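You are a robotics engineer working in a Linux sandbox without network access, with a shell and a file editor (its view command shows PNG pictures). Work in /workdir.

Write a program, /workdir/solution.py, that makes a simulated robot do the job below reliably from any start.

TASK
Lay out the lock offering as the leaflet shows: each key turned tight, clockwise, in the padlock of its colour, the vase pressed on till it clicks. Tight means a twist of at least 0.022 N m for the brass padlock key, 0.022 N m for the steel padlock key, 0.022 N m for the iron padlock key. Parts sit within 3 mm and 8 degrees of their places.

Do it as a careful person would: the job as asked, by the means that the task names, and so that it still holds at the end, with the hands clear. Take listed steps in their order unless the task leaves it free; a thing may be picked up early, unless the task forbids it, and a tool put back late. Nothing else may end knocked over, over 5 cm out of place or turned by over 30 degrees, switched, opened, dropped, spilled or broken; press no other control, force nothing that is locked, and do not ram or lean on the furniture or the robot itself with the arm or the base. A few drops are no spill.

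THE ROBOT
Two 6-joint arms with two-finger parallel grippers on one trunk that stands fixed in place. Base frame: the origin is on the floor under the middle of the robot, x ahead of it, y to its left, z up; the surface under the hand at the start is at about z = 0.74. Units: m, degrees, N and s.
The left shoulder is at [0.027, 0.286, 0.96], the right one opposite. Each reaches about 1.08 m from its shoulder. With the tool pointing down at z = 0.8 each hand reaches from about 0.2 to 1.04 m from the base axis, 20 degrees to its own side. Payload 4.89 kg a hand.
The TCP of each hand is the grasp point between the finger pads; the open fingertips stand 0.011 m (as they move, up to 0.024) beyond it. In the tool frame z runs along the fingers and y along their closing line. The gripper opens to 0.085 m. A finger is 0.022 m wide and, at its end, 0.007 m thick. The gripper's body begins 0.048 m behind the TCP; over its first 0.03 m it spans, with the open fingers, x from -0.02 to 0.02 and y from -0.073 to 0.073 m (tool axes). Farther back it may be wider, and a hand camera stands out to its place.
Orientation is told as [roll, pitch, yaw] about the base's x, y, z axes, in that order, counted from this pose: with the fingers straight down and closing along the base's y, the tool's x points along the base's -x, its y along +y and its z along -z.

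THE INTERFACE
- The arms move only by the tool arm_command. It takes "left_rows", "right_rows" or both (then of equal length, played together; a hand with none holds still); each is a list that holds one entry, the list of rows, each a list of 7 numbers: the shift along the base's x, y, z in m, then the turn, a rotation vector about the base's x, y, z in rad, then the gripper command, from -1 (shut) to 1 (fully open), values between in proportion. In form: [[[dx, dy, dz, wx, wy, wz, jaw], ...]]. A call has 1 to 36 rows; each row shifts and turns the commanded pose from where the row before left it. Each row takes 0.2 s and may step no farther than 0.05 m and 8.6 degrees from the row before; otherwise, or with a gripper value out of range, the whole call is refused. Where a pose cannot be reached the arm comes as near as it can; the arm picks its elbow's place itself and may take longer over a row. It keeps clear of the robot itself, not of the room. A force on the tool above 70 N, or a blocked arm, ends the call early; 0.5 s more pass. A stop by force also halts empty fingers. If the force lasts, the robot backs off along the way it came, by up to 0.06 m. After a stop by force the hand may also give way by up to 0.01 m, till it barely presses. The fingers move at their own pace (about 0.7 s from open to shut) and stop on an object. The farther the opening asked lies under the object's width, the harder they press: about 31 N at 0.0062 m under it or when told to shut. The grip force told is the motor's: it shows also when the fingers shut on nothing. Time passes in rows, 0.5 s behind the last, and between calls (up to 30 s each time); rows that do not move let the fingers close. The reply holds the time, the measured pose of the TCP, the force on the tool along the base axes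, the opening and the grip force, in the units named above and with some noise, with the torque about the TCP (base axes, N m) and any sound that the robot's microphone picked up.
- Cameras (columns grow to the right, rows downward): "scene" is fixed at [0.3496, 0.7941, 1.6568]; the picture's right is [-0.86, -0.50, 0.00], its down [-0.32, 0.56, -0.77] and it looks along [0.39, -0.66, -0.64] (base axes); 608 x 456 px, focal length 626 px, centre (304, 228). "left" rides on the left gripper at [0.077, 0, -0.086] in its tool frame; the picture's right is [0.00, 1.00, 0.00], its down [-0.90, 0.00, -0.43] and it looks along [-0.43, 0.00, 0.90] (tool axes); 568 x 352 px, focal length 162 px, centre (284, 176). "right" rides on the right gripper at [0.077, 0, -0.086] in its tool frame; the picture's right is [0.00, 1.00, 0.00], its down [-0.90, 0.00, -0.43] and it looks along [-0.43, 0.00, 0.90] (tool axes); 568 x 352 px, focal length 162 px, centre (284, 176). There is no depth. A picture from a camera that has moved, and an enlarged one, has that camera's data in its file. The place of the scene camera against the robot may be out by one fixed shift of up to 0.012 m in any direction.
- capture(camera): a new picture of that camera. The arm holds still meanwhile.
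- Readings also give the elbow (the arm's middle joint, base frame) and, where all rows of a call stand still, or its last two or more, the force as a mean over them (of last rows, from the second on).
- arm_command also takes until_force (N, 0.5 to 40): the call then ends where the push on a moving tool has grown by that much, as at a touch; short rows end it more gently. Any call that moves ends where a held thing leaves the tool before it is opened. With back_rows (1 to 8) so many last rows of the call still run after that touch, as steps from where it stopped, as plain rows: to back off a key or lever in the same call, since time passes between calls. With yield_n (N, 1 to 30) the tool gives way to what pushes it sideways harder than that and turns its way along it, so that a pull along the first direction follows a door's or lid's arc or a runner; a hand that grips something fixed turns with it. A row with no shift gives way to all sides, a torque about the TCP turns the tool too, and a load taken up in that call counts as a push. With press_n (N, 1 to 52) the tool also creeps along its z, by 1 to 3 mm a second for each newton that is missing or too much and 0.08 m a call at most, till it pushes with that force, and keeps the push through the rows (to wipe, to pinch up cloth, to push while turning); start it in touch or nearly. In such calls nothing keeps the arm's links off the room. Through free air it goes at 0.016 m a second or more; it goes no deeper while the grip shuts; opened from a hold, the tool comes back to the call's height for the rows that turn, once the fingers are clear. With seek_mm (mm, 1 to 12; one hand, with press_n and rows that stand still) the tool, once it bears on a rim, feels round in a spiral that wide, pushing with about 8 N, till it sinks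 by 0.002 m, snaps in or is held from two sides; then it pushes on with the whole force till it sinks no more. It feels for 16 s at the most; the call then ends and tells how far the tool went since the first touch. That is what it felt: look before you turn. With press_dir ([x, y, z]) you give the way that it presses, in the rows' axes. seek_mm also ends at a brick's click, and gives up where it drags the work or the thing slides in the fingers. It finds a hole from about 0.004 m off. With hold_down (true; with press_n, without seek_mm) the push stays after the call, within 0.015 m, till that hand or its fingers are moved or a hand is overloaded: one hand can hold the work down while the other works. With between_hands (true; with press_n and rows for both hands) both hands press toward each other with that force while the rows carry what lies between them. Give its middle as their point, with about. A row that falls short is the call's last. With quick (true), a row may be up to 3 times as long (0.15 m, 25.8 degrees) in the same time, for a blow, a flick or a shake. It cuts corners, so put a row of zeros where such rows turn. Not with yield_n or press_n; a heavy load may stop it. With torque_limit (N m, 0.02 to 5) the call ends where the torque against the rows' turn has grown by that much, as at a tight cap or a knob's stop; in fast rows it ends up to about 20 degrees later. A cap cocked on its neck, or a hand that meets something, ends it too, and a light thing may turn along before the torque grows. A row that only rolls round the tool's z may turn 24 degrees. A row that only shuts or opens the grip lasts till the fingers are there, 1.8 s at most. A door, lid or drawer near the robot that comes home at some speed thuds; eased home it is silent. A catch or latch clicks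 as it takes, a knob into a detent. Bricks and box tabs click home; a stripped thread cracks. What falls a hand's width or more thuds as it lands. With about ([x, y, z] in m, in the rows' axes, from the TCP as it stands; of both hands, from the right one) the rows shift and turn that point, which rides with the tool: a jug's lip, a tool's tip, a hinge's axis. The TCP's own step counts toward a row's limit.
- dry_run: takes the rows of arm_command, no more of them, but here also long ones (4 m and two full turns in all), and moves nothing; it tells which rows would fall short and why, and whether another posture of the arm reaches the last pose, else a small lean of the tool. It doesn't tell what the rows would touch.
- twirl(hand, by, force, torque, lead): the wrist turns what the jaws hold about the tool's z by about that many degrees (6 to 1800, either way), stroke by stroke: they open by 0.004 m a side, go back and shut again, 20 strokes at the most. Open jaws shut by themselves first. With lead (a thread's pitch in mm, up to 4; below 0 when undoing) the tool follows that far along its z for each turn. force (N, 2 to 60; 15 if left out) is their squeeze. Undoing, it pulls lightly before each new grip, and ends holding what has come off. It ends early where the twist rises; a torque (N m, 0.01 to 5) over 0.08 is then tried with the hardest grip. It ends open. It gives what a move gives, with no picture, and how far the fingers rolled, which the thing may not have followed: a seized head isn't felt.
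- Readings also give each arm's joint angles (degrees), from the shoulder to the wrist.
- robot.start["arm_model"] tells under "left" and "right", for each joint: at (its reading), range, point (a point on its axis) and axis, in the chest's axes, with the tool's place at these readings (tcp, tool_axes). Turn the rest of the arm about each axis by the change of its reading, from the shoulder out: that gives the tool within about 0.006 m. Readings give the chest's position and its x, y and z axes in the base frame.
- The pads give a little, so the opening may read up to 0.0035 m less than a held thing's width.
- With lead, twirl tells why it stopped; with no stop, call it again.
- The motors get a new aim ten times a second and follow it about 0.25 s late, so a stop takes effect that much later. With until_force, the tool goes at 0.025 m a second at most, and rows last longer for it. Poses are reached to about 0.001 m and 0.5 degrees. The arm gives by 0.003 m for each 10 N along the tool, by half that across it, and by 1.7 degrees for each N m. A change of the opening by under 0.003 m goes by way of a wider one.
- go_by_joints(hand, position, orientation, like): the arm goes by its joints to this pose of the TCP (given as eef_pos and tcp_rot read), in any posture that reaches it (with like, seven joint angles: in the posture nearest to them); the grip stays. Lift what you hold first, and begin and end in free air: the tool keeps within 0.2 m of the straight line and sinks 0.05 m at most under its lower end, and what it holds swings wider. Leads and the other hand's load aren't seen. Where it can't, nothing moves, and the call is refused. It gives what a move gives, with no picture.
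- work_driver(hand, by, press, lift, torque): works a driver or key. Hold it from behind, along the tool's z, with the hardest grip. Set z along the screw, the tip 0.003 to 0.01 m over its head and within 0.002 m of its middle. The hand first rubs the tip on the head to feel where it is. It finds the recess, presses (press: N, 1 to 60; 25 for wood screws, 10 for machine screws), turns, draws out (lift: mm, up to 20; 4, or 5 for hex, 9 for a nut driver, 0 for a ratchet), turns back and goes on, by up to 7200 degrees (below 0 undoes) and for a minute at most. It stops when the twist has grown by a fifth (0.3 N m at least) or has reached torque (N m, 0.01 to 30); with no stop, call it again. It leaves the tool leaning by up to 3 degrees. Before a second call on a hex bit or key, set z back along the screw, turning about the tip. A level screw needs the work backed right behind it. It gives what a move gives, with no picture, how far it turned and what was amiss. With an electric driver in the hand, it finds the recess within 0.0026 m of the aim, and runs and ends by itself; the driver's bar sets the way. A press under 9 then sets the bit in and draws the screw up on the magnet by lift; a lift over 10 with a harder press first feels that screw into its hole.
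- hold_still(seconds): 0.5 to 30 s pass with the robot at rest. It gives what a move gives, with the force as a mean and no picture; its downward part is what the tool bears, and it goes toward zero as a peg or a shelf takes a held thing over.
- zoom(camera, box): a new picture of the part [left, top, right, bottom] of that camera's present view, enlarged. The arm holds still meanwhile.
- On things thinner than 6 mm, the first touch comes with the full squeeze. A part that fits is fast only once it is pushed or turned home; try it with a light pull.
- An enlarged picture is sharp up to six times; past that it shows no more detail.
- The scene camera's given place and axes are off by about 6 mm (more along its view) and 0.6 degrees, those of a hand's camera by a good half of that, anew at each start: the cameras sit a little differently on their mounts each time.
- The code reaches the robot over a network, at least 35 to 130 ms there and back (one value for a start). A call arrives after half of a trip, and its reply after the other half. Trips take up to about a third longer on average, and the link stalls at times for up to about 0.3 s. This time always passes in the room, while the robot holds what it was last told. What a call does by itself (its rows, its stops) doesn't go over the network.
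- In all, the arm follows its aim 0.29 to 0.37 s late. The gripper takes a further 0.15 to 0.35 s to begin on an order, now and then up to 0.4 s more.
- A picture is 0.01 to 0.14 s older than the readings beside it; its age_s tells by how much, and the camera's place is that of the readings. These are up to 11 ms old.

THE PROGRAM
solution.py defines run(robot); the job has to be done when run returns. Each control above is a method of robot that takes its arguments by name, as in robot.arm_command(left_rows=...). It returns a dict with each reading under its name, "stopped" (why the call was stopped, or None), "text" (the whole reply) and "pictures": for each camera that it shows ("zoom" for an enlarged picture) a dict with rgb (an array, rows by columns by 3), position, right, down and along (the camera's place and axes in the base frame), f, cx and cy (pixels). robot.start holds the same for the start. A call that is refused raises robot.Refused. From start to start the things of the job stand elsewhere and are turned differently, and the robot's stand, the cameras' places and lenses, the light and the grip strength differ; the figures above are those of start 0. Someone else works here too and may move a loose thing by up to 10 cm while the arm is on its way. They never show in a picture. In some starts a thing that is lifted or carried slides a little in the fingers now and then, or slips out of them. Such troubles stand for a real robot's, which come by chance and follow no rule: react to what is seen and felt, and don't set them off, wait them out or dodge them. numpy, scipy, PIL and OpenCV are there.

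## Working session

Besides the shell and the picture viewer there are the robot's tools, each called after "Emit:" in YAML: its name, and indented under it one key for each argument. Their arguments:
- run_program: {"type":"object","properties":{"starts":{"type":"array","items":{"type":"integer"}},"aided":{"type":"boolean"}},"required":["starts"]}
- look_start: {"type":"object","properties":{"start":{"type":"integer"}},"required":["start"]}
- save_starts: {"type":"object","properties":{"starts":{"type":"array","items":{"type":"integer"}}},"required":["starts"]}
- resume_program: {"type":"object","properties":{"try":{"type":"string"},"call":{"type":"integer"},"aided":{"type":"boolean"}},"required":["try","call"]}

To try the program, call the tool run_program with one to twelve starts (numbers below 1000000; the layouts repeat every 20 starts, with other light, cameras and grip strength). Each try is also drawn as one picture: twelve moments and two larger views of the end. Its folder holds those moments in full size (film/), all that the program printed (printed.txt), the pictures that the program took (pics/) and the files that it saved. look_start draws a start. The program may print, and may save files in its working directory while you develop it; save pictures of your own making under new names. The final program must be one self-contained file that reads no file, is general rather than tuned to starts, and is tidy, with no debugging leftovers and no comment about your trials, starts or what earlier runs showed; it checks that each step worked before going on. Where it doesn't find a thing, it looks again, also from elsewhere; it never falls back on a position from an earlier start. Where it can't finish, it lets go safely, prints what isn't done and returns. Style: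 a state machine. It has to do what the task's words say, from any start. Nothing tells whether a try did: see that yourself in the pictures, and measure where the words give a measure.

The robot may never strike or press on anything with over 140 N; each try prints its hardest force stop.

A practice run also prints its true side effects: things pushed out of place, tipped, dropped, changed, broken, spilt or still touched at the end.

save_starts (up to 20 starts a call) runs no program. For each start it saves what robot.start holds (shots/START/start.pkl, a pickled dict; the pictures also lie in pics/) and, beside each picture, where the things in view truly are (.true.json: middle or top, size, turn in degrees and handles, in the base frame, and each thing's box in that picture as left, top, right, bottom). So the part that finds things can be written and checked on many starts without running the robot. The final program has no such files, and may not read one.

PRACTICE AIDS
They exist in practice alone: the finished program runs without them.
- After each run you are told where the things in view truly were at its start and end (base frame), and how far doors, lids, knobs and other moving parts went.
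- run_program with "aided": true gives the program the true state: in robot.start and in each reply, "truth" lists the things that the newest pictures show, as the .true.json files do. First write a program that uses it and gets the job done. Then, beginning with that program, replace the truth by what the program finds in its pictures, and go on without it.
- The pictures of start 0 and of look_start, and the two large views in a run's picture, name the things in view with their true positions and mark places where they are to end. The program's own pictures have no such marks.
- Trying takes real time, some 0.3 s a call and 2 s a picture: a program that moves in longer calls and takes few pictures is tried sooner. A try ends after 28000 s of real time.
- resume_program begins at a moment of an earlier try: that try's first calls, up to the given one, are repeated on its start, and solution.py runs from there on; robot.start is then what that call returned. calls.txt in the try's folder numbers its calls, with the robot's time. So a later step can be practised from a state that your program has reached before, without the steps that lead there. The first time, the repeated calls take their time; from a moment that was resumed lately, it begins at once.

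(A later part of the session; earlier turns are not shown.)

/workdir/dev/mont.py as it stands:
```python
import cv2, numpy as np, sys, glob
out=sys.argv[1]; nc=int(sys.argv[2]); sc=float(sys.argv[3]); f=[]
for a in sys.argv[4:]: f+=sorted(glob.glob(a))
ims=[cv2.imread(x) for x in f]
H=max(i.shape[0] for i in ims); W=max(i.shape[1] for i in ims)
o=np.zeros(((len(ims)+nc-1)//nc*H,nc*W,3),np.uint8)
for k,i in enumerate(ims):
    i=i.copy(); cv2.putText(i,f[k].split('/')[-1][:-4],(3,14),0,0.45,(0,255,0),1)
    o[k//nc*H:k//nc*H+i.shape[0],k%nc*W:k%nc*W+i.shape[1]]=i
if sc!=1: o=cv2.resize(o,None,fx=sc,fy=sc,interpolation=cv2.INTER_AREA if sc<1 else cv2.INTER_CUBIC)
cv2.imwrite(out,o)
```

```bash
cd /workdir; md5sum solution.py dev/clean_037.py; ls runs/037_start298 runs/037_start298/pics | head -120; cat runs/037_start298/printed.txt | tail -80
```

```text
69bcbdf833e6eb043eca452c31b8d272  solution.py
69bcbdf833e6eb043eca452c31b8d272  dev/clean_037.py
runs/037_start298:
calls.txt
film
film.png
pics
printed.txt
solution.py

runs/037_start298/pics:
000_left.json
000_left.png
000_right.json
000_right.png
000_scene.json
000_scene.png
003_left.json
003_left.png
007_right.json
007_right.png
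009_right.json
009_right.png
012_right.json
012_right.png
016_left.json
016_left.png
018_left.json
018_left.png
021_zoom.json
021_zoom.png
023_zoom.json
023_zoom.png
026_zoom.json
026_zoom.png
028_zoom.json
028_zoom.png
031_zoom.json
031_zoom.png
035_zoom.json
035_zoom.png
037_zoom.json
037_zoom.png
040_zoom.json
040_zoom.png
042_zoom.json
042_zoom.png
045_zoom.json
045_zoom.png
047_zoom.json
047_zoom.png
050_zoom.json
050_zoom.png
052_zoom.json
052_zoom.png
055_zoom.json
055_zoom.png
058_zoom.json
058_zoom.png
060_zoom.json
060_zoom.png
064_zoom.json
064_zoom.png
067_zoom.json
067_zoom.png
070_zoom.json
070_zoom.png
072_zoom.json
072_zoom.png
075_zoom.json
075_zoom.png
077_zoom.json
077_zoom.png
080_zoom.json
080_zoom.png
082_zoom.json
082_zoom.png
086_zoom.json
086_zoom.png
088_zoom.json
088_zoom.png
091_zoom.json
091_zoom.png
093_zoom.json
093_zoom.png
096_zoom.json
096_zoom.png
110_zoom.json
110_zoom.png
111_zoom.json
111_zoom.png
113_zoom.json
113_zoom.png
122_zoom.json
122_zoom.png
124_zoom.json
124_zoom.png
128_zoom.json
128_zoom.png
145_zoom.json
145_zoom.png
146_zoom.json
146_zoom.png
148_zoom.json
148_zoom.png
155_zoom.json
155_zoom.png
157_zoom.json
157_zoom.png
159_zoom.json
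159_zoom.png
174_zoom.json
174_zoom.png
175_zoom.json
175_zoom.png
177_zoom.json
177_zoom.png
185_zoom.json
185_zoom.png
187_zoom.json
187_zoom.png
190_zoom.json
iron padlock: 0.7 mm off, -0.0 mm up, tilted 0.6, turned -0.1
brass padlock: 0.7 mm off, -0.3 mm up, tilted 1.9, turned 1.0
steel padlock: 0.5 mm off, -0.4 mm up, tilted 0.3, turned -0.1
steel key: 0.2 mm off, 1.1 mm up, tilted 2.1, turned 0.6
steel key: turned by 188 degrees, to a twist of 0.087 N m
steel key: 0.3 mm off, 1.0 mm up, tilted 2.3, turned 2.1
steel padlock: 0.7 mm off, -0.8 mm up, tilted 0.5, turned -7.1
steel padlock: 0.4 mm off, -0.3 mm up, tilted 0.1, turned 0.7
brass key: 0.7 mm off, 0.3 mm up, tilted 0.9, turned 1.6
brass key: turned by 186 degrees, to a twist of 0.075 N m
brass key: 0.2 mm off, -0.1 mm up, tilted 3.4, turned 1.8
brass padlock: 0.7 mm off, -0.8 mm up, tilted 1.5, turned -4.6
brass padlock: 0.3 mm off, -0.4 mm up, tilted 2.8, turned 0.3
iron key: 0.1 mm off, 0.6 mm up, tilted 2.2, turned 0.3
iron key: turned by 188 degrees, to a twist of 0.080 N m
iron key: 0.3 mm off, 0.4 mm up, tilted 2.6, turned 0.2
iron padlock: 0.7 mm off, -0.4 mm up, tilted 0.4, turned -6.3
iron padlock: 0.2 mm off, -0.4 mm up, tilted 0.4, turned 0.8
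rice cup: 0.6 mm off, -0.2 mm up, tilted 0.4, turned 0.0
turmeric cup: 0.3 mm off, -0.5 mm up, tilted 2.1, turned 0.0
kumkum cup: 0.8 mm off, -0.1 mm up, tilted 1.6, turned 0.0
vase, bring: it slipped out of the fingers
vase: not where it was
vase, prepare: no grasp on it is clear
turmeric cup: 0.3 mm off, -0.4 mm up, tilted 1.8, turned 0.0
steel padlock: 0.5 mm off, -0.4 mm up, tilted 0.5, turned 0.4
brass padlock: 0.5 mm off, -0.9 mm up, tilted 2.3, turned 0.2
iron padlock: 0.4 mm off, -0.7 mm up, tilted 0.6, turned 0.7
rice cup: 0.7 mm off, -0.0 mm up, tilted 1.0, turned 0.0
vase, prepare: no grasp on it is clear
vase, prepare: no grasp on it is clear
vase, prepare: no grasp on it is clear
turmeric cup: 0.2 mm off, -0.4 mm up, tilted 2.1, turned 0.0
steel padlock: 0.5 mm off, -0.4 mm up, tilted 0.4, turned 0.5
brass padlock: 0.4 mm off, -0.8 mm up, tilted 2.6, turned 0.2
iron padlock: 0.3 mm off, -0.5 mm up, tilted 0.4, turned 0.7
rice cup: 0.4 mm off, -0.3 mm up, tilted 0.5, turned 0.0
vase, prepare: no grasp on it is clear
vase, prepare: no grasp on it is clear
vase, prepare: no grasp on it is clear
turmeric cup: 0.2 mm off, -0.3 mm up, tilted 2.2, turned 0.0
steel padlock: 0.5 mm off, -0.3 mm up, tilted 0.3, turned 0.6
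brass padlock: 0.6 mm off, -0.7 mm up, tilted 3.0, turned 0.5
iron padlock: 0.3 mm off, -0.8 mm up, tilted 0.3, turned 1.0
rice cup: 0.7 mm off, -0.2 mm up, tilted 0.8, turned 0.0
vase, prepare: no grasp on it is clear
vase, prepare: no grasp on it is clear
vase, prepare: no grasp on it is clear
turmeric cup: 0.2 mm off, -0.5 mm up, tilted 2.2, turned 0.0
steel padlock: 0.5 mm off, -0.5 mm up, tilted 0.6, turned 0.3
brass padlock: 0.5 mm off, -1.0 mm up, tilted 2.3, turned 0.2
iron padlock: 0.3 mm off, -0.4 mm up, tilted 0.4, turned 0.9
rice cup: 0.4 mm off, -0.4 mm up, tilted 0.3, turned 0.0
vase, prepare: no grasp on it is clear
vase, prepare: no grasp on it is clear
vase, prepare: no grasp on it is clear
turmeric cup: 0.2 mm off, -0.2 mm up, tilted 2.1, turned 0.0
steel padlock: 0.5 mm off, -0.3 mm up, tilted 0.2, turned 0.6
brass padlock: 0.6 mm off, -1.1 mm up, tilted 2.2, turned 0.2
iron padlock: 0.2 mm off, -0.4 mm up, tilted 0.6, turned 1.1
rice cup: 0.5 mm off, -0.5 mm up, tilted 0.3, turned 0.0
vase, prepare: no grasp on it is clear
vase, prepare: no grasp on it is clear
vase, prepare: no grasp on it is clear
turmeric cup: 0.4 mm off, -0.3 mm up, tilted 1.7, turned 0.0
steel padlock: 0.6 mm off, -0.4 mm up, tilted 0.4, turned 0.7
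brass padlock: 0.5 mm off, -0.6 mm up, tilted 2.8, turned 0.4
iron padlock: 0.3 mm off, -0.6 mm up, tilted 0.5, turned 0.8
rice cup: 0.4 mm off, -0.3 mm up, tilted 0.9, turned 0.0
vase, prepare: no grasp on it is clear
Not done: vase, rose
```

```bash
cd /workdir; ls runs/037_start298/pics | grep png | tail -n +48 | tr '\n' ' '; echo; wc -l runs/037_start298/calls.txt; sed -n 330,420p runs/037_start298/calls.txt | cut -c1-200; wc -l src/*.py
```

```text
155_zoom.png 157_zoom.png 159_zoom.png 174_zoom.png 175_zoom.png 177_zoom.png 185_zoom.png 187_zoom.png 190_zoom.png 199_zoom.png 200_zoom.png 202_zoom.png 213_zoom.png 215_zoom.png 218_zoom.png 261_zoom.png 264_zoom.png 267_zoom.png 283_zoom.png 285_zoom.png 287_zoom.png 304_zoom.png 305_zoom.png 308_zoom.png 318_zoom.png 320_zoom.png 324_zoom.png 383_zoom.png 385_zoom.png 389_zoom.png 401_zoom.png 403_zoom.png 405_zoom.png 422_zoom.png 423_zoom.png 425_zoom.png 436_zoom.png 438_zoom.png 440_zoom.png 458_zoom.png 460_zoom.png 462_zoom.png 481_zoom.png 483_zoom.png 485_zoom.png 502_zoom.png 503_zoom.png 505_zoom.png 514_zoom.png 516_zoom.png 526_zoom.png 529_zoom.png 532_zoom.png 544_zoom.png 545_zoom.png 547_zoom.png 558_zoom.png 560_zoom.png 562_zoom.png 569_zoom.png 570_zoom.png 572_zoom.png 581_zoom.png 584_zoom.png 587_zoom.png 606_zoom.png 608_zoom.png 610_zoom.png 612_zoom.png 614_zoom.png 616_right.png 618_right.png 620_right.png 623_left.png 625_left.png 627_left.png 629_zoom.png 631_zoom.png 634_zoom.png 636_zoom.png 638_zoom.png 640_zoom.png 642_zoom.png 644_zoom.png 646_zoom.png 648_zoom.png 651_zoom.png 653_zoom.png 655_zoom.png 657_zoom.png 659_zoom.png 661_zoom.png 663_zoom.png 665_zoom.png 668_zoom.png 670_zoom.png 672_zoom.png 674_zoom.png 676_zoom.png 678_zoom.png 680_zoom.png 682_zoom.png 684_zoom.png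 686_zoom.png 688_zoom.png 690_zoom.png 693_zoom.png 695_zoom.png 697_zoom.png 699_zoom.png 701_zoom.png 703_zoom.png 706_zoom.png 708_zoom.png 710_zoom.png 712_zoom.png 714_zoom.png 716_zoom.png 718_zoom.png 720_zoom.png 722_zoom.png 724_zoom.png 726_zoom.png 728_zoom.png 731_zoom.png 733_zoom.png 735_zoom.png 737_zoom.png 739_zoom.png 741_zoom.png 744_zoom.png 746_zoom.png 748_zoom.png 750_zoom.png 752_zoom.png 754_zoom.png 756_zoom.png 758_zoom.png 760_zoom.png 762_zoom.png 764_zoom.png 766_zoom.png 769_zoom.png 771_zoom.png 773_zoom.png 775_zoom.png 777_zoom.png 779_zoom.png 781_zoom.png 783_zoom.png 785_zoom.png 787_zoom.png 789_zoom.png 791_zoom.png 793_zoom.png 795_zoom.png 798_zoom.png 800_zoom.png 802_zoom.png 804_zoom.png 806_zoom.png 808_zoom.png 810_zoom.png 812_zoom.png 814_zoom.png 816_zoom.png 819_zoom.png 821_zoom.png 823_zoom.png 825_zoom.png 827_zoom.png 829_zoom.png 831_zoom.png 833_zoom.png 835_zoom.png 837_zoom.png 839_zoom.png 
777 runs/037_start298/calls.txt
330 598.8 s arm_command
331 599.8 s arm_command
332 600.7 s arm_command
333 601.7 s arm_command
334 602.7 s arm_command
335 603.6 s arm_command
336 604.6 s arm_command
337 606.0 s arm_command
338 608.7 s arm_command
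339 611.0 s arm_command
340 611.1 s zoom
341 614.7 s arm_command
342 614.8 s zoom
343 619.6 s arm_command
344 623.5 s arm_command
345 623.6 s zoom
346 626.5 s arm_command
347 627.9 s arm_command
348 629.2 s arm_command
349 630.6 s arm_command
350 633.6 s arm_command
351 634.9 s arm_command
352 637.0 s arm_command
353 638.9 s arm_command
354 640.5 s arm_command
355 643.3 s arm_command
356 646.0 s arm_command
357 646.1 s zoom
358 649.7 s arm_command
359 649.8 s zoom
360 652.4 s arm_command
361 652.5 s zoom
362 655.4 s arm_command
363 656.8 s arm_command
364 658.2 s arm_command
365 659.5 s arm_command
366 660.9 s arm_command
367 662.3 s arm_command
368 665.2 s arm_command
369 666.6 s arm_command
370 668.0 s arm_command
371 669.3 s arm_command
372 670.7 s arm_command
373 672.0 s arm_command
374 673.4 s arm_command
375 676.2 s arm_command
376 678.5 s arm_command
377 678.6 s zoom
378 678.8 s zoom
379 682.2 s arm_command
380 682.3 s zoom
381 684.0 s arm_command
382 685.4 s arm_command
383 686.7 s arm_command
384 688.1 s arm_command
385 689.4 s arm_command
386 693.2 s arm_command
387 695.0 s arm_command
388 697.8 s arm_command
389 700.1 s arm_command
390 700.2 s zoom
391 703.8 s arm_command
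392 703.9 s zoom
393 707.4 s arm_command
394 707.5 s zoom
395 710.3 s arm_command
396 713.3 s arm_command
397 714.6 s arm_command
398 716.0 s arm_command
399 717.6 s arm_command
400 725.6 s arm_command
401 730.8 s arm_command
402 731.8 s arm_command
403 732.8 s arm_command
404 733.8 s arm_command
405 734.7 s arm_command
406 735.7 s arm_command
407 736.6 s arm_command
408 738.0 s arm_command
409 740.8 s arm_command
410 743.4 s arm_command
411 743.5 s zoom
412 747.0 s arm_command
413 747.1 s zoom
414 752.4 s arm_command
415 752.4 s zoom
416 755.4 s arm_command
417 756.7 s arm_command
418 758.1 s arm_command
419 759.4 s arm_command
420 760.8 s arm_command
   304 src/a_geom.py
   121 src/b_shapes.py
   172 src/c_arm.py
   307 src/d_view.py
   313 src/e_world.py
   359 src/f_plan.py
   710 src/g_job.py
  2286 total
```

View /workdir/runs/037_start298/film.png

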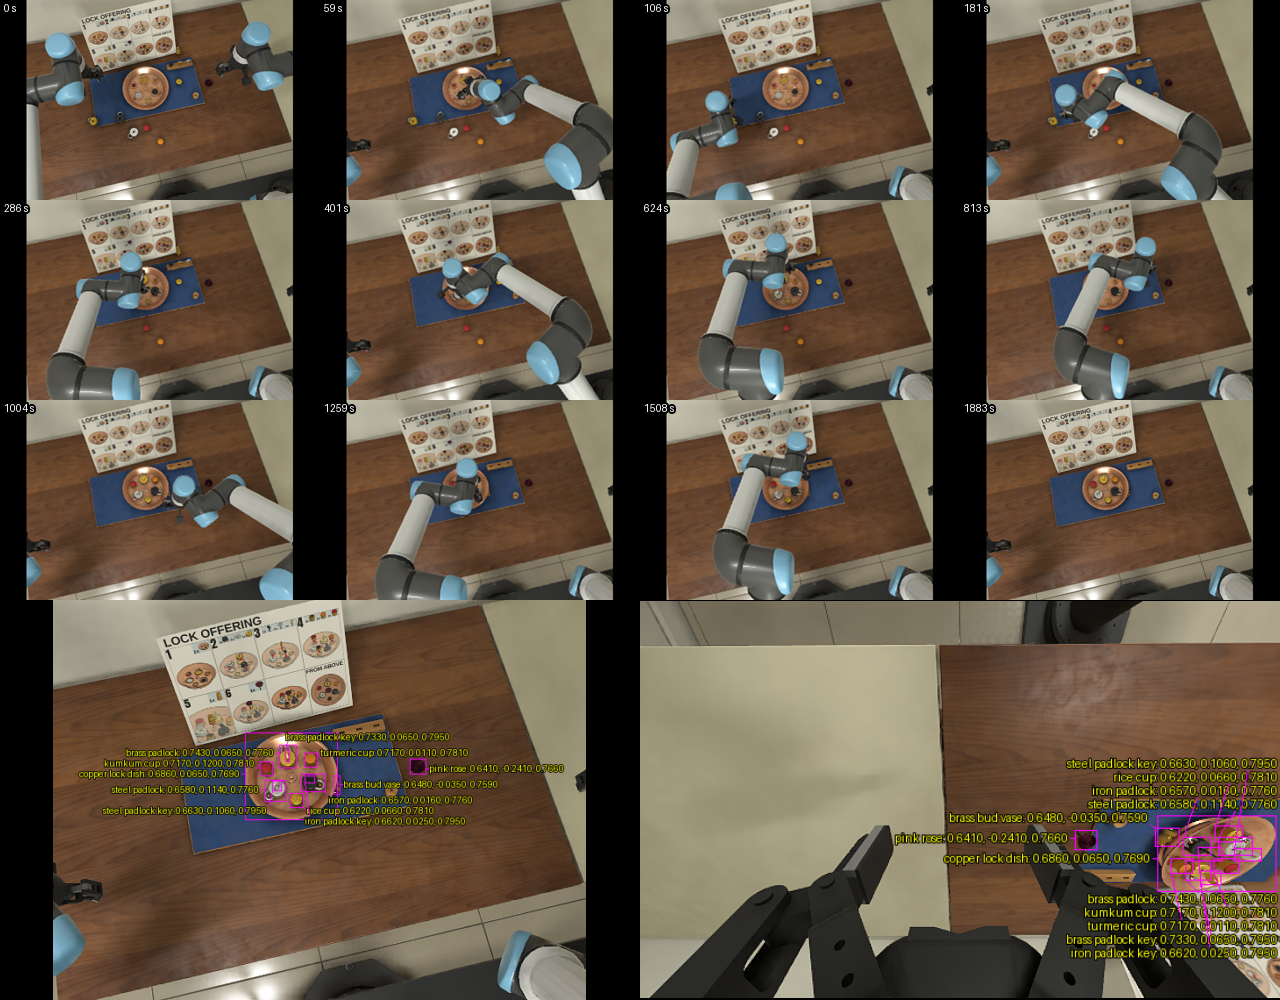

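```bash
cd /workdir; cd runs/037_start298/pics; python3 ../../../dev/mont.py /tmp/m298.png 4 0.55 581_zoom.png 584_zoom.png 587_zoom.png 606_zoom.png 608_zoom.png 610_zoom.png 612_zoom.png 614_zoom.png 616_right.png 618_right.png 620_right.png 623_left.png 629_zoom.png 631_zoom.png 634_zoom.png 636_zoom.png; cat ../../../src/f_plan.py
```

```text
# --------------------------------------------------------------------------- planning

HOVER = 70.0        # the height over a place from which the hand goes straight down
LEAST_ROOM = 1.2    # the smallest gap that the hand leaves to anything
MOST_LEAN = 68.0
SPARE_COST = 4.0    # of a hold that is used only where no good one is clear


@dataclass(frozen=True)
class Hold:
    """A way to take a shape between the pads: the height of the gripped place on its axis, how far
    the fingertips reach beyond that, its width there, and the opening to come and go with."""
    height: float
    depth: float
    width: float
    opening: float
    cost: float = 0.0
    aside: float = 0.0          # of the gripped place from the pads' middle line
    pitch: float = 0.0          # the tool's lean from the axis that shows the shape best
    spins: tuple = (0,)         # the closing directions that differ on the shape
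    slant: float = 0.0          # of the closing line from square to the shape's axis
    flat: bool = False          # the fingertips feel their way down to what the part lies on


def spare_holds(height, width, depth=4, aside=6, **options):
    """Shallow holds, also with the pads' corners, for a part that lies badly."""
    cost = SPARE_COST + 1 / depth
    return [Hold(height, depth, width, width + 7, cost + 0.3 * abs(side), side * aside, **options)
            for side in (0, -1, 1)]


FINGERTIP = Hold(0, 0, 0, 0)
ALL_ROUND = tuple(range(0, 360, 15))
KEY_BY_FACES = Hold(BOW_HEIGHT, 9, 4, 15, cost=1.0)
KEY_BY_RIM = Hold(BOW_HEIGHT, 12, 24.6, 31.5, pitch=15, spins=(90,))
HOLDS = {
    PADLOCK: [Hold(13, 4.5, 40, 48.5, spins=ALL_ROUND), Hold(14.5, 4, 40, 48, 1.2, spins=ALL_ROUND),
              *spare_holds(9, 40, spins=ALL_ROUND), *spare_holds(3.5, 40, spins=ALL_ROUND)],
    KEY: [KEY_BY_RIM, Hold(BOW_HEIGHT, 7, 24.6, 31.5, 0.6, pitch=15, spins=(90,)), KEY_BY_FACES,
          *spare_holds(BOW_HEIGHT, 4), *spare_holds(BOW_HEIGHT, 24.6, spins=(90,)),
          *spare_holds(BOW_HEIGHT, 24.6, 1.5, 9.5, spins=(90,), flat=True),
          *spare_holds(BOW_HEIGHT, 24.6, 1.4, 9.5, spins=(90,), slant=30, flat=True),
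          *spare_holds(23.1, 46.2, 1.3, 8, spins=(90,), slant=90, flat=True),
          *spare_holds(11, 5.4, 1.2, 0, spins=(60, 75, 90, 105, 120), flat=True)[:1],
          *spare_holds(3.5, 14.4, 1.1, 9, spins=(90,), flat=True)],
    CUP: [Hold(23, 12, 29.6, 38), Hold(23, 7, 29.6, 38, 0.4), Hold(23, 4, 29.6, 37, 1.0),
          Hold(23, 5, 29.6, 37, 1.5, 5), Hold(23, 5, 29.6, 37, 1.5, -5), *spare_holds(8, 27)],
    VASE: [Hold(23, 8, 21, 30), Hold(23, 4, 21, 30, 0.8),
           Hold(23, 4, 21, 30, 1.2, 5), Hold(23, 4, 21, 30, 1.2, -5),
           *spare_holds(5, 22), *spare_holds(20.5, 41, spins=(90,), slant=90)],
    ROSE: [Hold(43, 12, 35.6, 48, pitch=15), Hold(42, 6, 35.6, 47, 0.6, pitch=15),
           Hold(38, 4, 35.6, 47, 1.5), *spare_holds(44, 35.6), *spare_holds(10, 5)],
}


@dataclass
class Place:
    """Where a part may be put: a seat in the frame of a base, or on the table if there is none.
    Coming down, the part meets the base at entry above the seat."""
    seat: np.ndarray
    base: Body = None
    entry: float = 0.0

    @property
    def pose(self):
        return self.base.pose @ self.seat if self.base else self.seat


@dataclass
class Plan:
    """An arm, a hold, the tool's pose in the part's frame, and where the part is to go."""
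    cost: float
    side: str
    hold: Hold
    grasp: np.ndarray
    place: Place = None
    swing: float = 0.0


def room(world, points, radii, obstacles):
    """The least gap, up to 15, from each row of balls to the table and the obstacles."""
    radii = np.broadcast_to(radii, points.shape[:-1])
    gaps = points[..., 2] - world.table - radii
    rows, columns = np.indices(gaps.shape).reshape(2, -1)
    points, radii = points.reshape(-1, 3), radii.ravel()
    for body in obstacles:
        skin = body.skin
        near = np.arange(len(points))
        for axis in (2, 1, 0):
            low, high = skin[:, axis].min() - 15, skin[:, axis].max() + 15
            along = points[near, axis]
            near = near[(along + radii[near] > low) & (along - radii[near] < high)]
        if len(near):
            at = rows[near], columns[near]
            gaps[at] = np.minimum(gaps[at], body.distance(points[near]) - radii[near])
    return gaps.min(axis=-1).clip(None, 15)


def arm_balls(side, tools, opening, load=None):
    """The hand, the wrist and a body held in the tool frame, as balls for each tool pose."""
    balls = hand_balls(round(opening))
    if load:
        balls = np.vstack([balls, np.insert(load.skin[::3], 3, 1.0, axis=1)])
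    points = np.einsum('nij,mj->nmi', tools[:, :3, :3], balls[:, :3]) + tools[:, None, :3, 3]
    return np.concatenate([points, posture(side, tools)[3]], axis=1), np.r_[balls[:, 3], 62, 62, 62]


def lowest(side, tools, opening, load=None):
    points, radii = arm_balls(side, tools, opening, load)
    return np.min(points[..., 2] - radii, axis=1)


@lru_cache(maxsize=None)
def grasps_of(shape, hold):
    """Tool poses in the shape's frame, in rows of those that are alike to it, and each row's cost."""
    kinds = list(itertools.product(np.arange(-180, 180, 7.5), hold.spins))
    place = shift(z=hold.height) @ turn(Y, hold.slant)
    reach = shift(hold.aside, 0, hold.depth - fingertip(hold.width))
    grasps = np.array([place @ tool_turn(spin, pitch) @ reach for pitch, spin in kinds])
    costs = np.array([hold.cost + min(abs(pitch - hold.pitch), 20) / 15 for pitch, _ in kinds])
    if shape is ROSE:       # seen along its axis, its head hides the vase
        costs += 3 * (angle_between((grasps @ CAMERA_MOUNT)[:, :3, 3] - ROSE_HEAD * Z, Z) < 18)
    return shape.like_turns @ grasps[:, None], costs


def way_out(world, body):
    """The shift that takes a body beside the dish from under the rim; none if it is free."""
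    beside = body.middle[2] < world.ground(body.middle, DISH_RADIUS + 60) - 3
    depth = DISH_RADIUS + 3 - world.dish_distance(body.skin).min()
    if not beside or depth < 0:
        return np.zeros(3)
    return (depth + 8) * unit((body.middle - world.dish.middle) * (1, 1, 0)) + 3 * Z


def way_costs(world, side, tools, out, hold, others, body=None):
    """What each tool pose costs; infinite unless the hand can come down at out from it,
    go there open past the body, and shut."""
    lean = angle_between(tools[:, :3, 2], -Z)
    spare = np.minimum(reserve(side, tools), reserve(side, shift(*out + HOVER * Z) @ tools))
    gaps = np.where((lean < MOST_LEAN) & (spare > 6), 15.0, -np.inf)
    offsets = [share * out for share in (0, 0.33, 0.67) if out.any()]
    offsets += [out + lift * Z for lift in (0, 8, 20, 40, HOVER)]
    stages = [(offset, hold.opening, [*others, body] if body else others) for offset in offsets]
    for offset, opening, obstacles in [(np.zeros(3), hold.width, others), *stages]:
        clear = gaps > LEAST_ROOM
        if clear.any():
            balls = arm_balls(side, shift(*offset + 2 * hold.flat * Z) @ tools[clear], opening)
            gaps[clear] = np.minimum(gaps[clear], room(world, *balls, obstacles))
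    costs = (lean / 30) ** 2 + ((30 - spare).clip(0) / 24) ** 2 + (3.2 - gaps).clip(0)
    return np.where(gaps > LEAST_ROOM, costs, np.inf)


def grasp_costs(world, side, part, pose, grasps, hold):
    """What each grasp of the part at a pose costs."""
    body, tools = Body(part.shape, pose), pose @ grasps.reshape(-1, 4, 4)
    costs = way_costs(world, side, tools, way_out(world, body), hold, world.bodies(part), body)
    return costs.reshape(grasps.shape[:-2])


def cheapest(plans):
    return min((plan for plan in plans if np.isfinite(plan.cost)), key=lambda plan: plan.cost, default=None)


def plan_transfer(world, part, places):
    """The best way to take the part from where it is to one of the places, or None."""
    plans = []
    for hold, side in itertools.product(HOLDS[part.shape], SIDES):
        if any(plan.cost < hold.cost for plan in plans):
            continue
        grasps, costs = grasps_of(part.shape, hold)
        taking = grasp_costs(world, side, part, part.pose, grasps, hold)
        for tool in part.failed_grasps:
            if gap_between(tool, part.pose) < 60:
                turns = (inverse(tool) @ part.pose @ grasps)[..., :3, :3]
                taking += 2 * (np.trace(turns, axis1=-2, axis2=-1) > 2.8)
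        usable = np.isfinite(taking.min(axis=1))
        grasps, costs, taking = grasps[usable], costs[usable], taking[usable]
        for place in places if usable.any() else ():
            leaving = grasp_costs(world, side, part, place.pose, grasps, hold)
            totals = costs + taking.min(axis=1) + leaving.min(axis=1)
            row = np.argmin(totals)
            plans.append(Plan(totals[row], side, hold, grasps[row, np.argmin(taking[row])], place))
    return cheapest(plans)


def plan_release(world, part, plan, grasp, places):
    """The best place, and the best of the like turns, to put down a part that is held by grasp."""
    grasps = part.shape.like_turns @ grasp
    plans = []
    for place in places:
        costs = grasp_costs(world, plan.side, part, place.pose, grasps, plan.hold)
        costs += [np.linalg.norm(rotation_between(part.pose @ grasp, place.pose @ other)) / 300
                  for other in grasps]
        plans.append(Plan(costs.min(), plan.side, plan.hold, grasps[np.argmin(costs)], place))
    return cheapest(plans)


def plan_stroke(world, key, wanted, active):
    """The grasp with which the key is best turned clockwise, by as much of wanted as can be."""
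    plans = []
    for side, hold in itertools.product(SIDES, (KEY_BY_FACES, KEY_BY_RIM)):
        grasps = grasps_of(KEY, hold)[0].reshape(-1, 4, 4)
        grasps = grasps[angle_between(grasps[:, :3, 2], -Z) < 40]
        worst = np.zeros(len(grasps))
        for swing in np.linspace(0, wanted, int(wanted / 9) + 2):
            turned = key.pose @ turn(Z, -swing)
            worst = np.maximum(worst, grasp_costs(world, side, key, turned, grasps, hold))
            grasps, worst = grasps[np.isfinite(worst)], worst[np.isfinite(worst)]
            if not len(grasps):
                break
            if swing == wanted or 20 < swing < wanted - 45:
                cost = worst.min() + 2.5 * (hold is KEY_BY_RIM) + 0.3 * (side != active)
                cost += (swing < wanted) * (1 + 3 * (1 - swing / wanted))
                plans.append(Plan(cost, side, hold, grasps[np.argmin(worst)], swing=swing))
    return cheapest(plans)


def free_spots(world, part):
    """Level points with room all round that both arms reach well, best first and well apart."""
    x, y = np.meshgrid(np.arange(430, 800, 15.0), np.arange(-330, 331, 15.0))
    points = np.c_[x.ravel(), y.ravel(), np.zeros(x.size)]
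    points[:, 2] = world.ground(points)
    points = points[(np.abs(world.board_inset(points)) > 50) & world.on_table(points)]
    on_board = carry(inverse(world.board.pose), points)
    gaps = [world.dish_distance(points) - DISH_RADIUS, world.leaflet.distance(points)]
    gaps += [solid.distance(on_board) for solid in BOARD.solids[1:]]
    gaps += [np.linalg.norm((points - other.middle)[:, :2], axis=1) - 25
             for other in world.parts if other is not part]
    free = np.min(gaps, axis=0)
    scores = free.clip(None, 110) - 0.15 * np.linalg.norm(points[:, :2] - (560, 0), axis=1)
    found = []
    for index in np.argsort(-scores):
        if free[index] > 45 and all(np.linalg.norm(points[index] - other) > 120 for other in found):
            found.append(points[index])
    return found[:3]


def resting_places(shape, spot, rest, headings=12):
    """A shape turned by rest and set on the level, its middle over a spot, in so many headings."""
    pose = shift(*-carry(rest, shape.middle)[:2], -carry(rest, shape.skin)[:, 2].min()) @ rest
    return [Place(shift(*spot) @ turn(Z, 360 * k / headings) @ pose) for k in range(headings)]


def lying_places(shape, spot):
    return resting_places(shape, spot, shape.lying)


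def upright_places(world, part, spot):
    """Where the part can be left standing: at a spot on the table, or, a key, in the rack."""
    if part.shape is not KEY:
        return resting_places(part.shape, spot, IDENTITY, 1 if part.shape.symmetry > 2 else 12)
    others = [other for other in world.parts if other is not part]
    places = [Place(slot, world.board, 14) for slot in RACK_SLOTS]
    return [place for place in places if room(world, carry(place.pose, [[20 * Z]]), 0.0, others) > 8]


def handy_places(world, part, spot):
    """The ways to lay the part at a spot from which it can be stood up in one move."""
    upright, start, handy = upright_places(world, part, spot)[::3], part.pose, []
    for place in lying_places(part.shape, spot):
        part.pose = place.pose
        handy += [place] if plan_transfer(world, part, upright) else []
    part.pose = start
    return handy


def rest_choices(world, part):
    """Sets of places at free spots that make the part easier to place, best first: stood up (not the
    rose, which would topple), laid so that it can be stood up next, left level to settle on its side,
    or just brought there."""
    spots = free_spots(world, part)
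    yield from (upright_places(world, part, spot) for spot in spots if part.shape is not ROSE)
    yield from (handy_places(world, part, spot) for spot in spots)
    for spot in spots[:1]:
        if tilt_of(part.pose) > 135:
            yield resting_places(part.shape, spot, turn(X, 90))
        if np.linalg.norm((part.middle - spot)[:2]) > 40:
            yield resting_places(part.shape, spot, part.pose)


def plan_rest(world, part):
    plans = (plan_transfer(world, part, places) for places in rest_choices(world, part) if places)
    return next(filter(None, plans), None)


def plan_clearing(world, part, place):
    """A loose part that lies by the part or its place, with a way to set it aside; or None."""
    for other in world.parts:
        racked = other.shape is KEY and tilt_of(other.pose) < 20
        nearest = np.linalg.norm(other.middle - (part.middle, place.pose[:3, 3]), axis=1).min()
        if other is not part and not other.base and not racked and nearest < 65:
            plan = plan_rest(world, other)
            if plan:
                return other, plan
    return None


def plan_drag(world, part):
    """A way to draw a part toward more room with the shut fingers' tip on top of it, or None."""
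    others, bulk = world.bodies(part), bulk_of(part)
    tips = np.array([tool_turn(yaw, lean) @ shift(-10 * np.sign(lean), 0, -fingertip(0))
                     for yaw in range(0, 360, 15) for lean in (-40, -25, 0, 12, 25, 40, 55)])
    for length, moving, touched in ((28, part, bulk), (28, part, part), (12, bulk, bulk)):
        top = touched.skin[touched.skin[:, 2] > touched.skin[:, 2].max() - 2.5]
        plans = []
        for step in length * ring(1, 0, np.pi / 8)[:-1]:
            sweep = moving.skin + 3 * Z + np.linspace(0, 1, 6)[:, None, None] * step
            gaps = room(world, sweep, 0.0, others)
            free = room(world, (part.middle + step + np.outer((30, 50), Z))[None], 22.0, others)[0]
            touch = 0.7 * top[np.argmax(top @ step)] + 0.3 * top.mean(axis=0)
            tools = shift(*touch[:2], top[:, 2].max() + 3) @ tips
            for side in SIDES if gaps.min() > min(1, gaps[0]) - 1 else ():
                costs = way_costs(world, side, tools, step, FINGERTIP, others)
                grasp = inverse(part.pose) @ tools[np.argmin(costs)]
                place = Place(shift(*step) @ part.pose)
                plans.append(Plan(costs.min() - free / 3, side, FINGERTIP, grasp, place))
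        if cheapest(plans):
            return cheapest(plans)
    return None


def route(world, arm, target, opening, load=None, but=()):
    """Poses that take the hand to a target over and round everything, or None."""
    obstacles = world.bodies(*but)
    ends = np.array([arm.pose, target])
    needed = min(12, room(world, *arm_balls(arm.side, ends, opening, load), obstacles).min() - 2)
    floor = min(world.table + 58, lowest(arm.side, ends, opening, load).min() - 2)
    for height, back in itertools.product((0, 170, 230, 310), (0, 60, 160)):
        corners = [shift(-back, 0, max(0, world.table + height - end[2, 3])) @ end for end in ends]
        stops = [arm.pose, *corners, target]
        way = [pose for a, b in zip(stops, stops[1:]) if not np.allclose(a, b)
               for pose in [a, *straight_way(arm.side, a, b, 30 if load else 42)]][1:] or [target]
        poses = np.array(way)
        if (reserve(arm.side, poses).min() > min(0, reserve(arm.side, ends).min() - 1)
                and lowest(arm.side, poses, opening, load).min() > floor
                and room(world, *arm_balls(arm.side, poses, opening, load), obstacles).min() > needed):
            return way
    return None


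def viewpoints(world, side, point, distance, wish, earlier=(), but=()):
    """Tool poses from which the camera sees a point between the open fingers, best first: near the
    wished yaw (from the arm's heading) and lean, and from another side than the earlier views."""
    yaws, leans = (grid.ravel() for grid in np.meshgrid(np.arange(-165, 180, 15), np.arange(-30, 41, 10)))
    target = CAMERA_MOUNT[:3, 3] + distance * np.array([-0.342, 0, 0.94])
    poses = shift(*point) @ np.array(list(map(tool_turn, yaws, leans))) @ shift(*-target)
    usable = (reserve(side, poses) > 6) & (lowest(side, poses, FULL_OPENING) > world.table + 66)
    usable &= room(world, *arm_balls(side, poses, FULL_OPENING), world.bodies()) > 12
    eyes = (poses @ CAMERA_MOUNT)[:, :3, 3]
    heading = posture(side, shift(*point) @ DOWN)[2]
    costs = np.abs(wrap(yaws - heading - wish[0])) + 2.0 * np.abs(leans - wish[1])
    for view in earlier:
        costs += 6 * (34 - angle_between(eyes - point, view.eye - point)).clip(0)
    sight = point + unit(eyes - point)[:, None] * np.arange(24, 150, 4)[:, None]
    gaps = room(world, sight, 0.0, world.bodies(*but))
    costs += 12 * (12 - gaps).clip(0) + 200 * (gaps < 2)
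    return poses[usable][np.argsort(costs[usable])]
```

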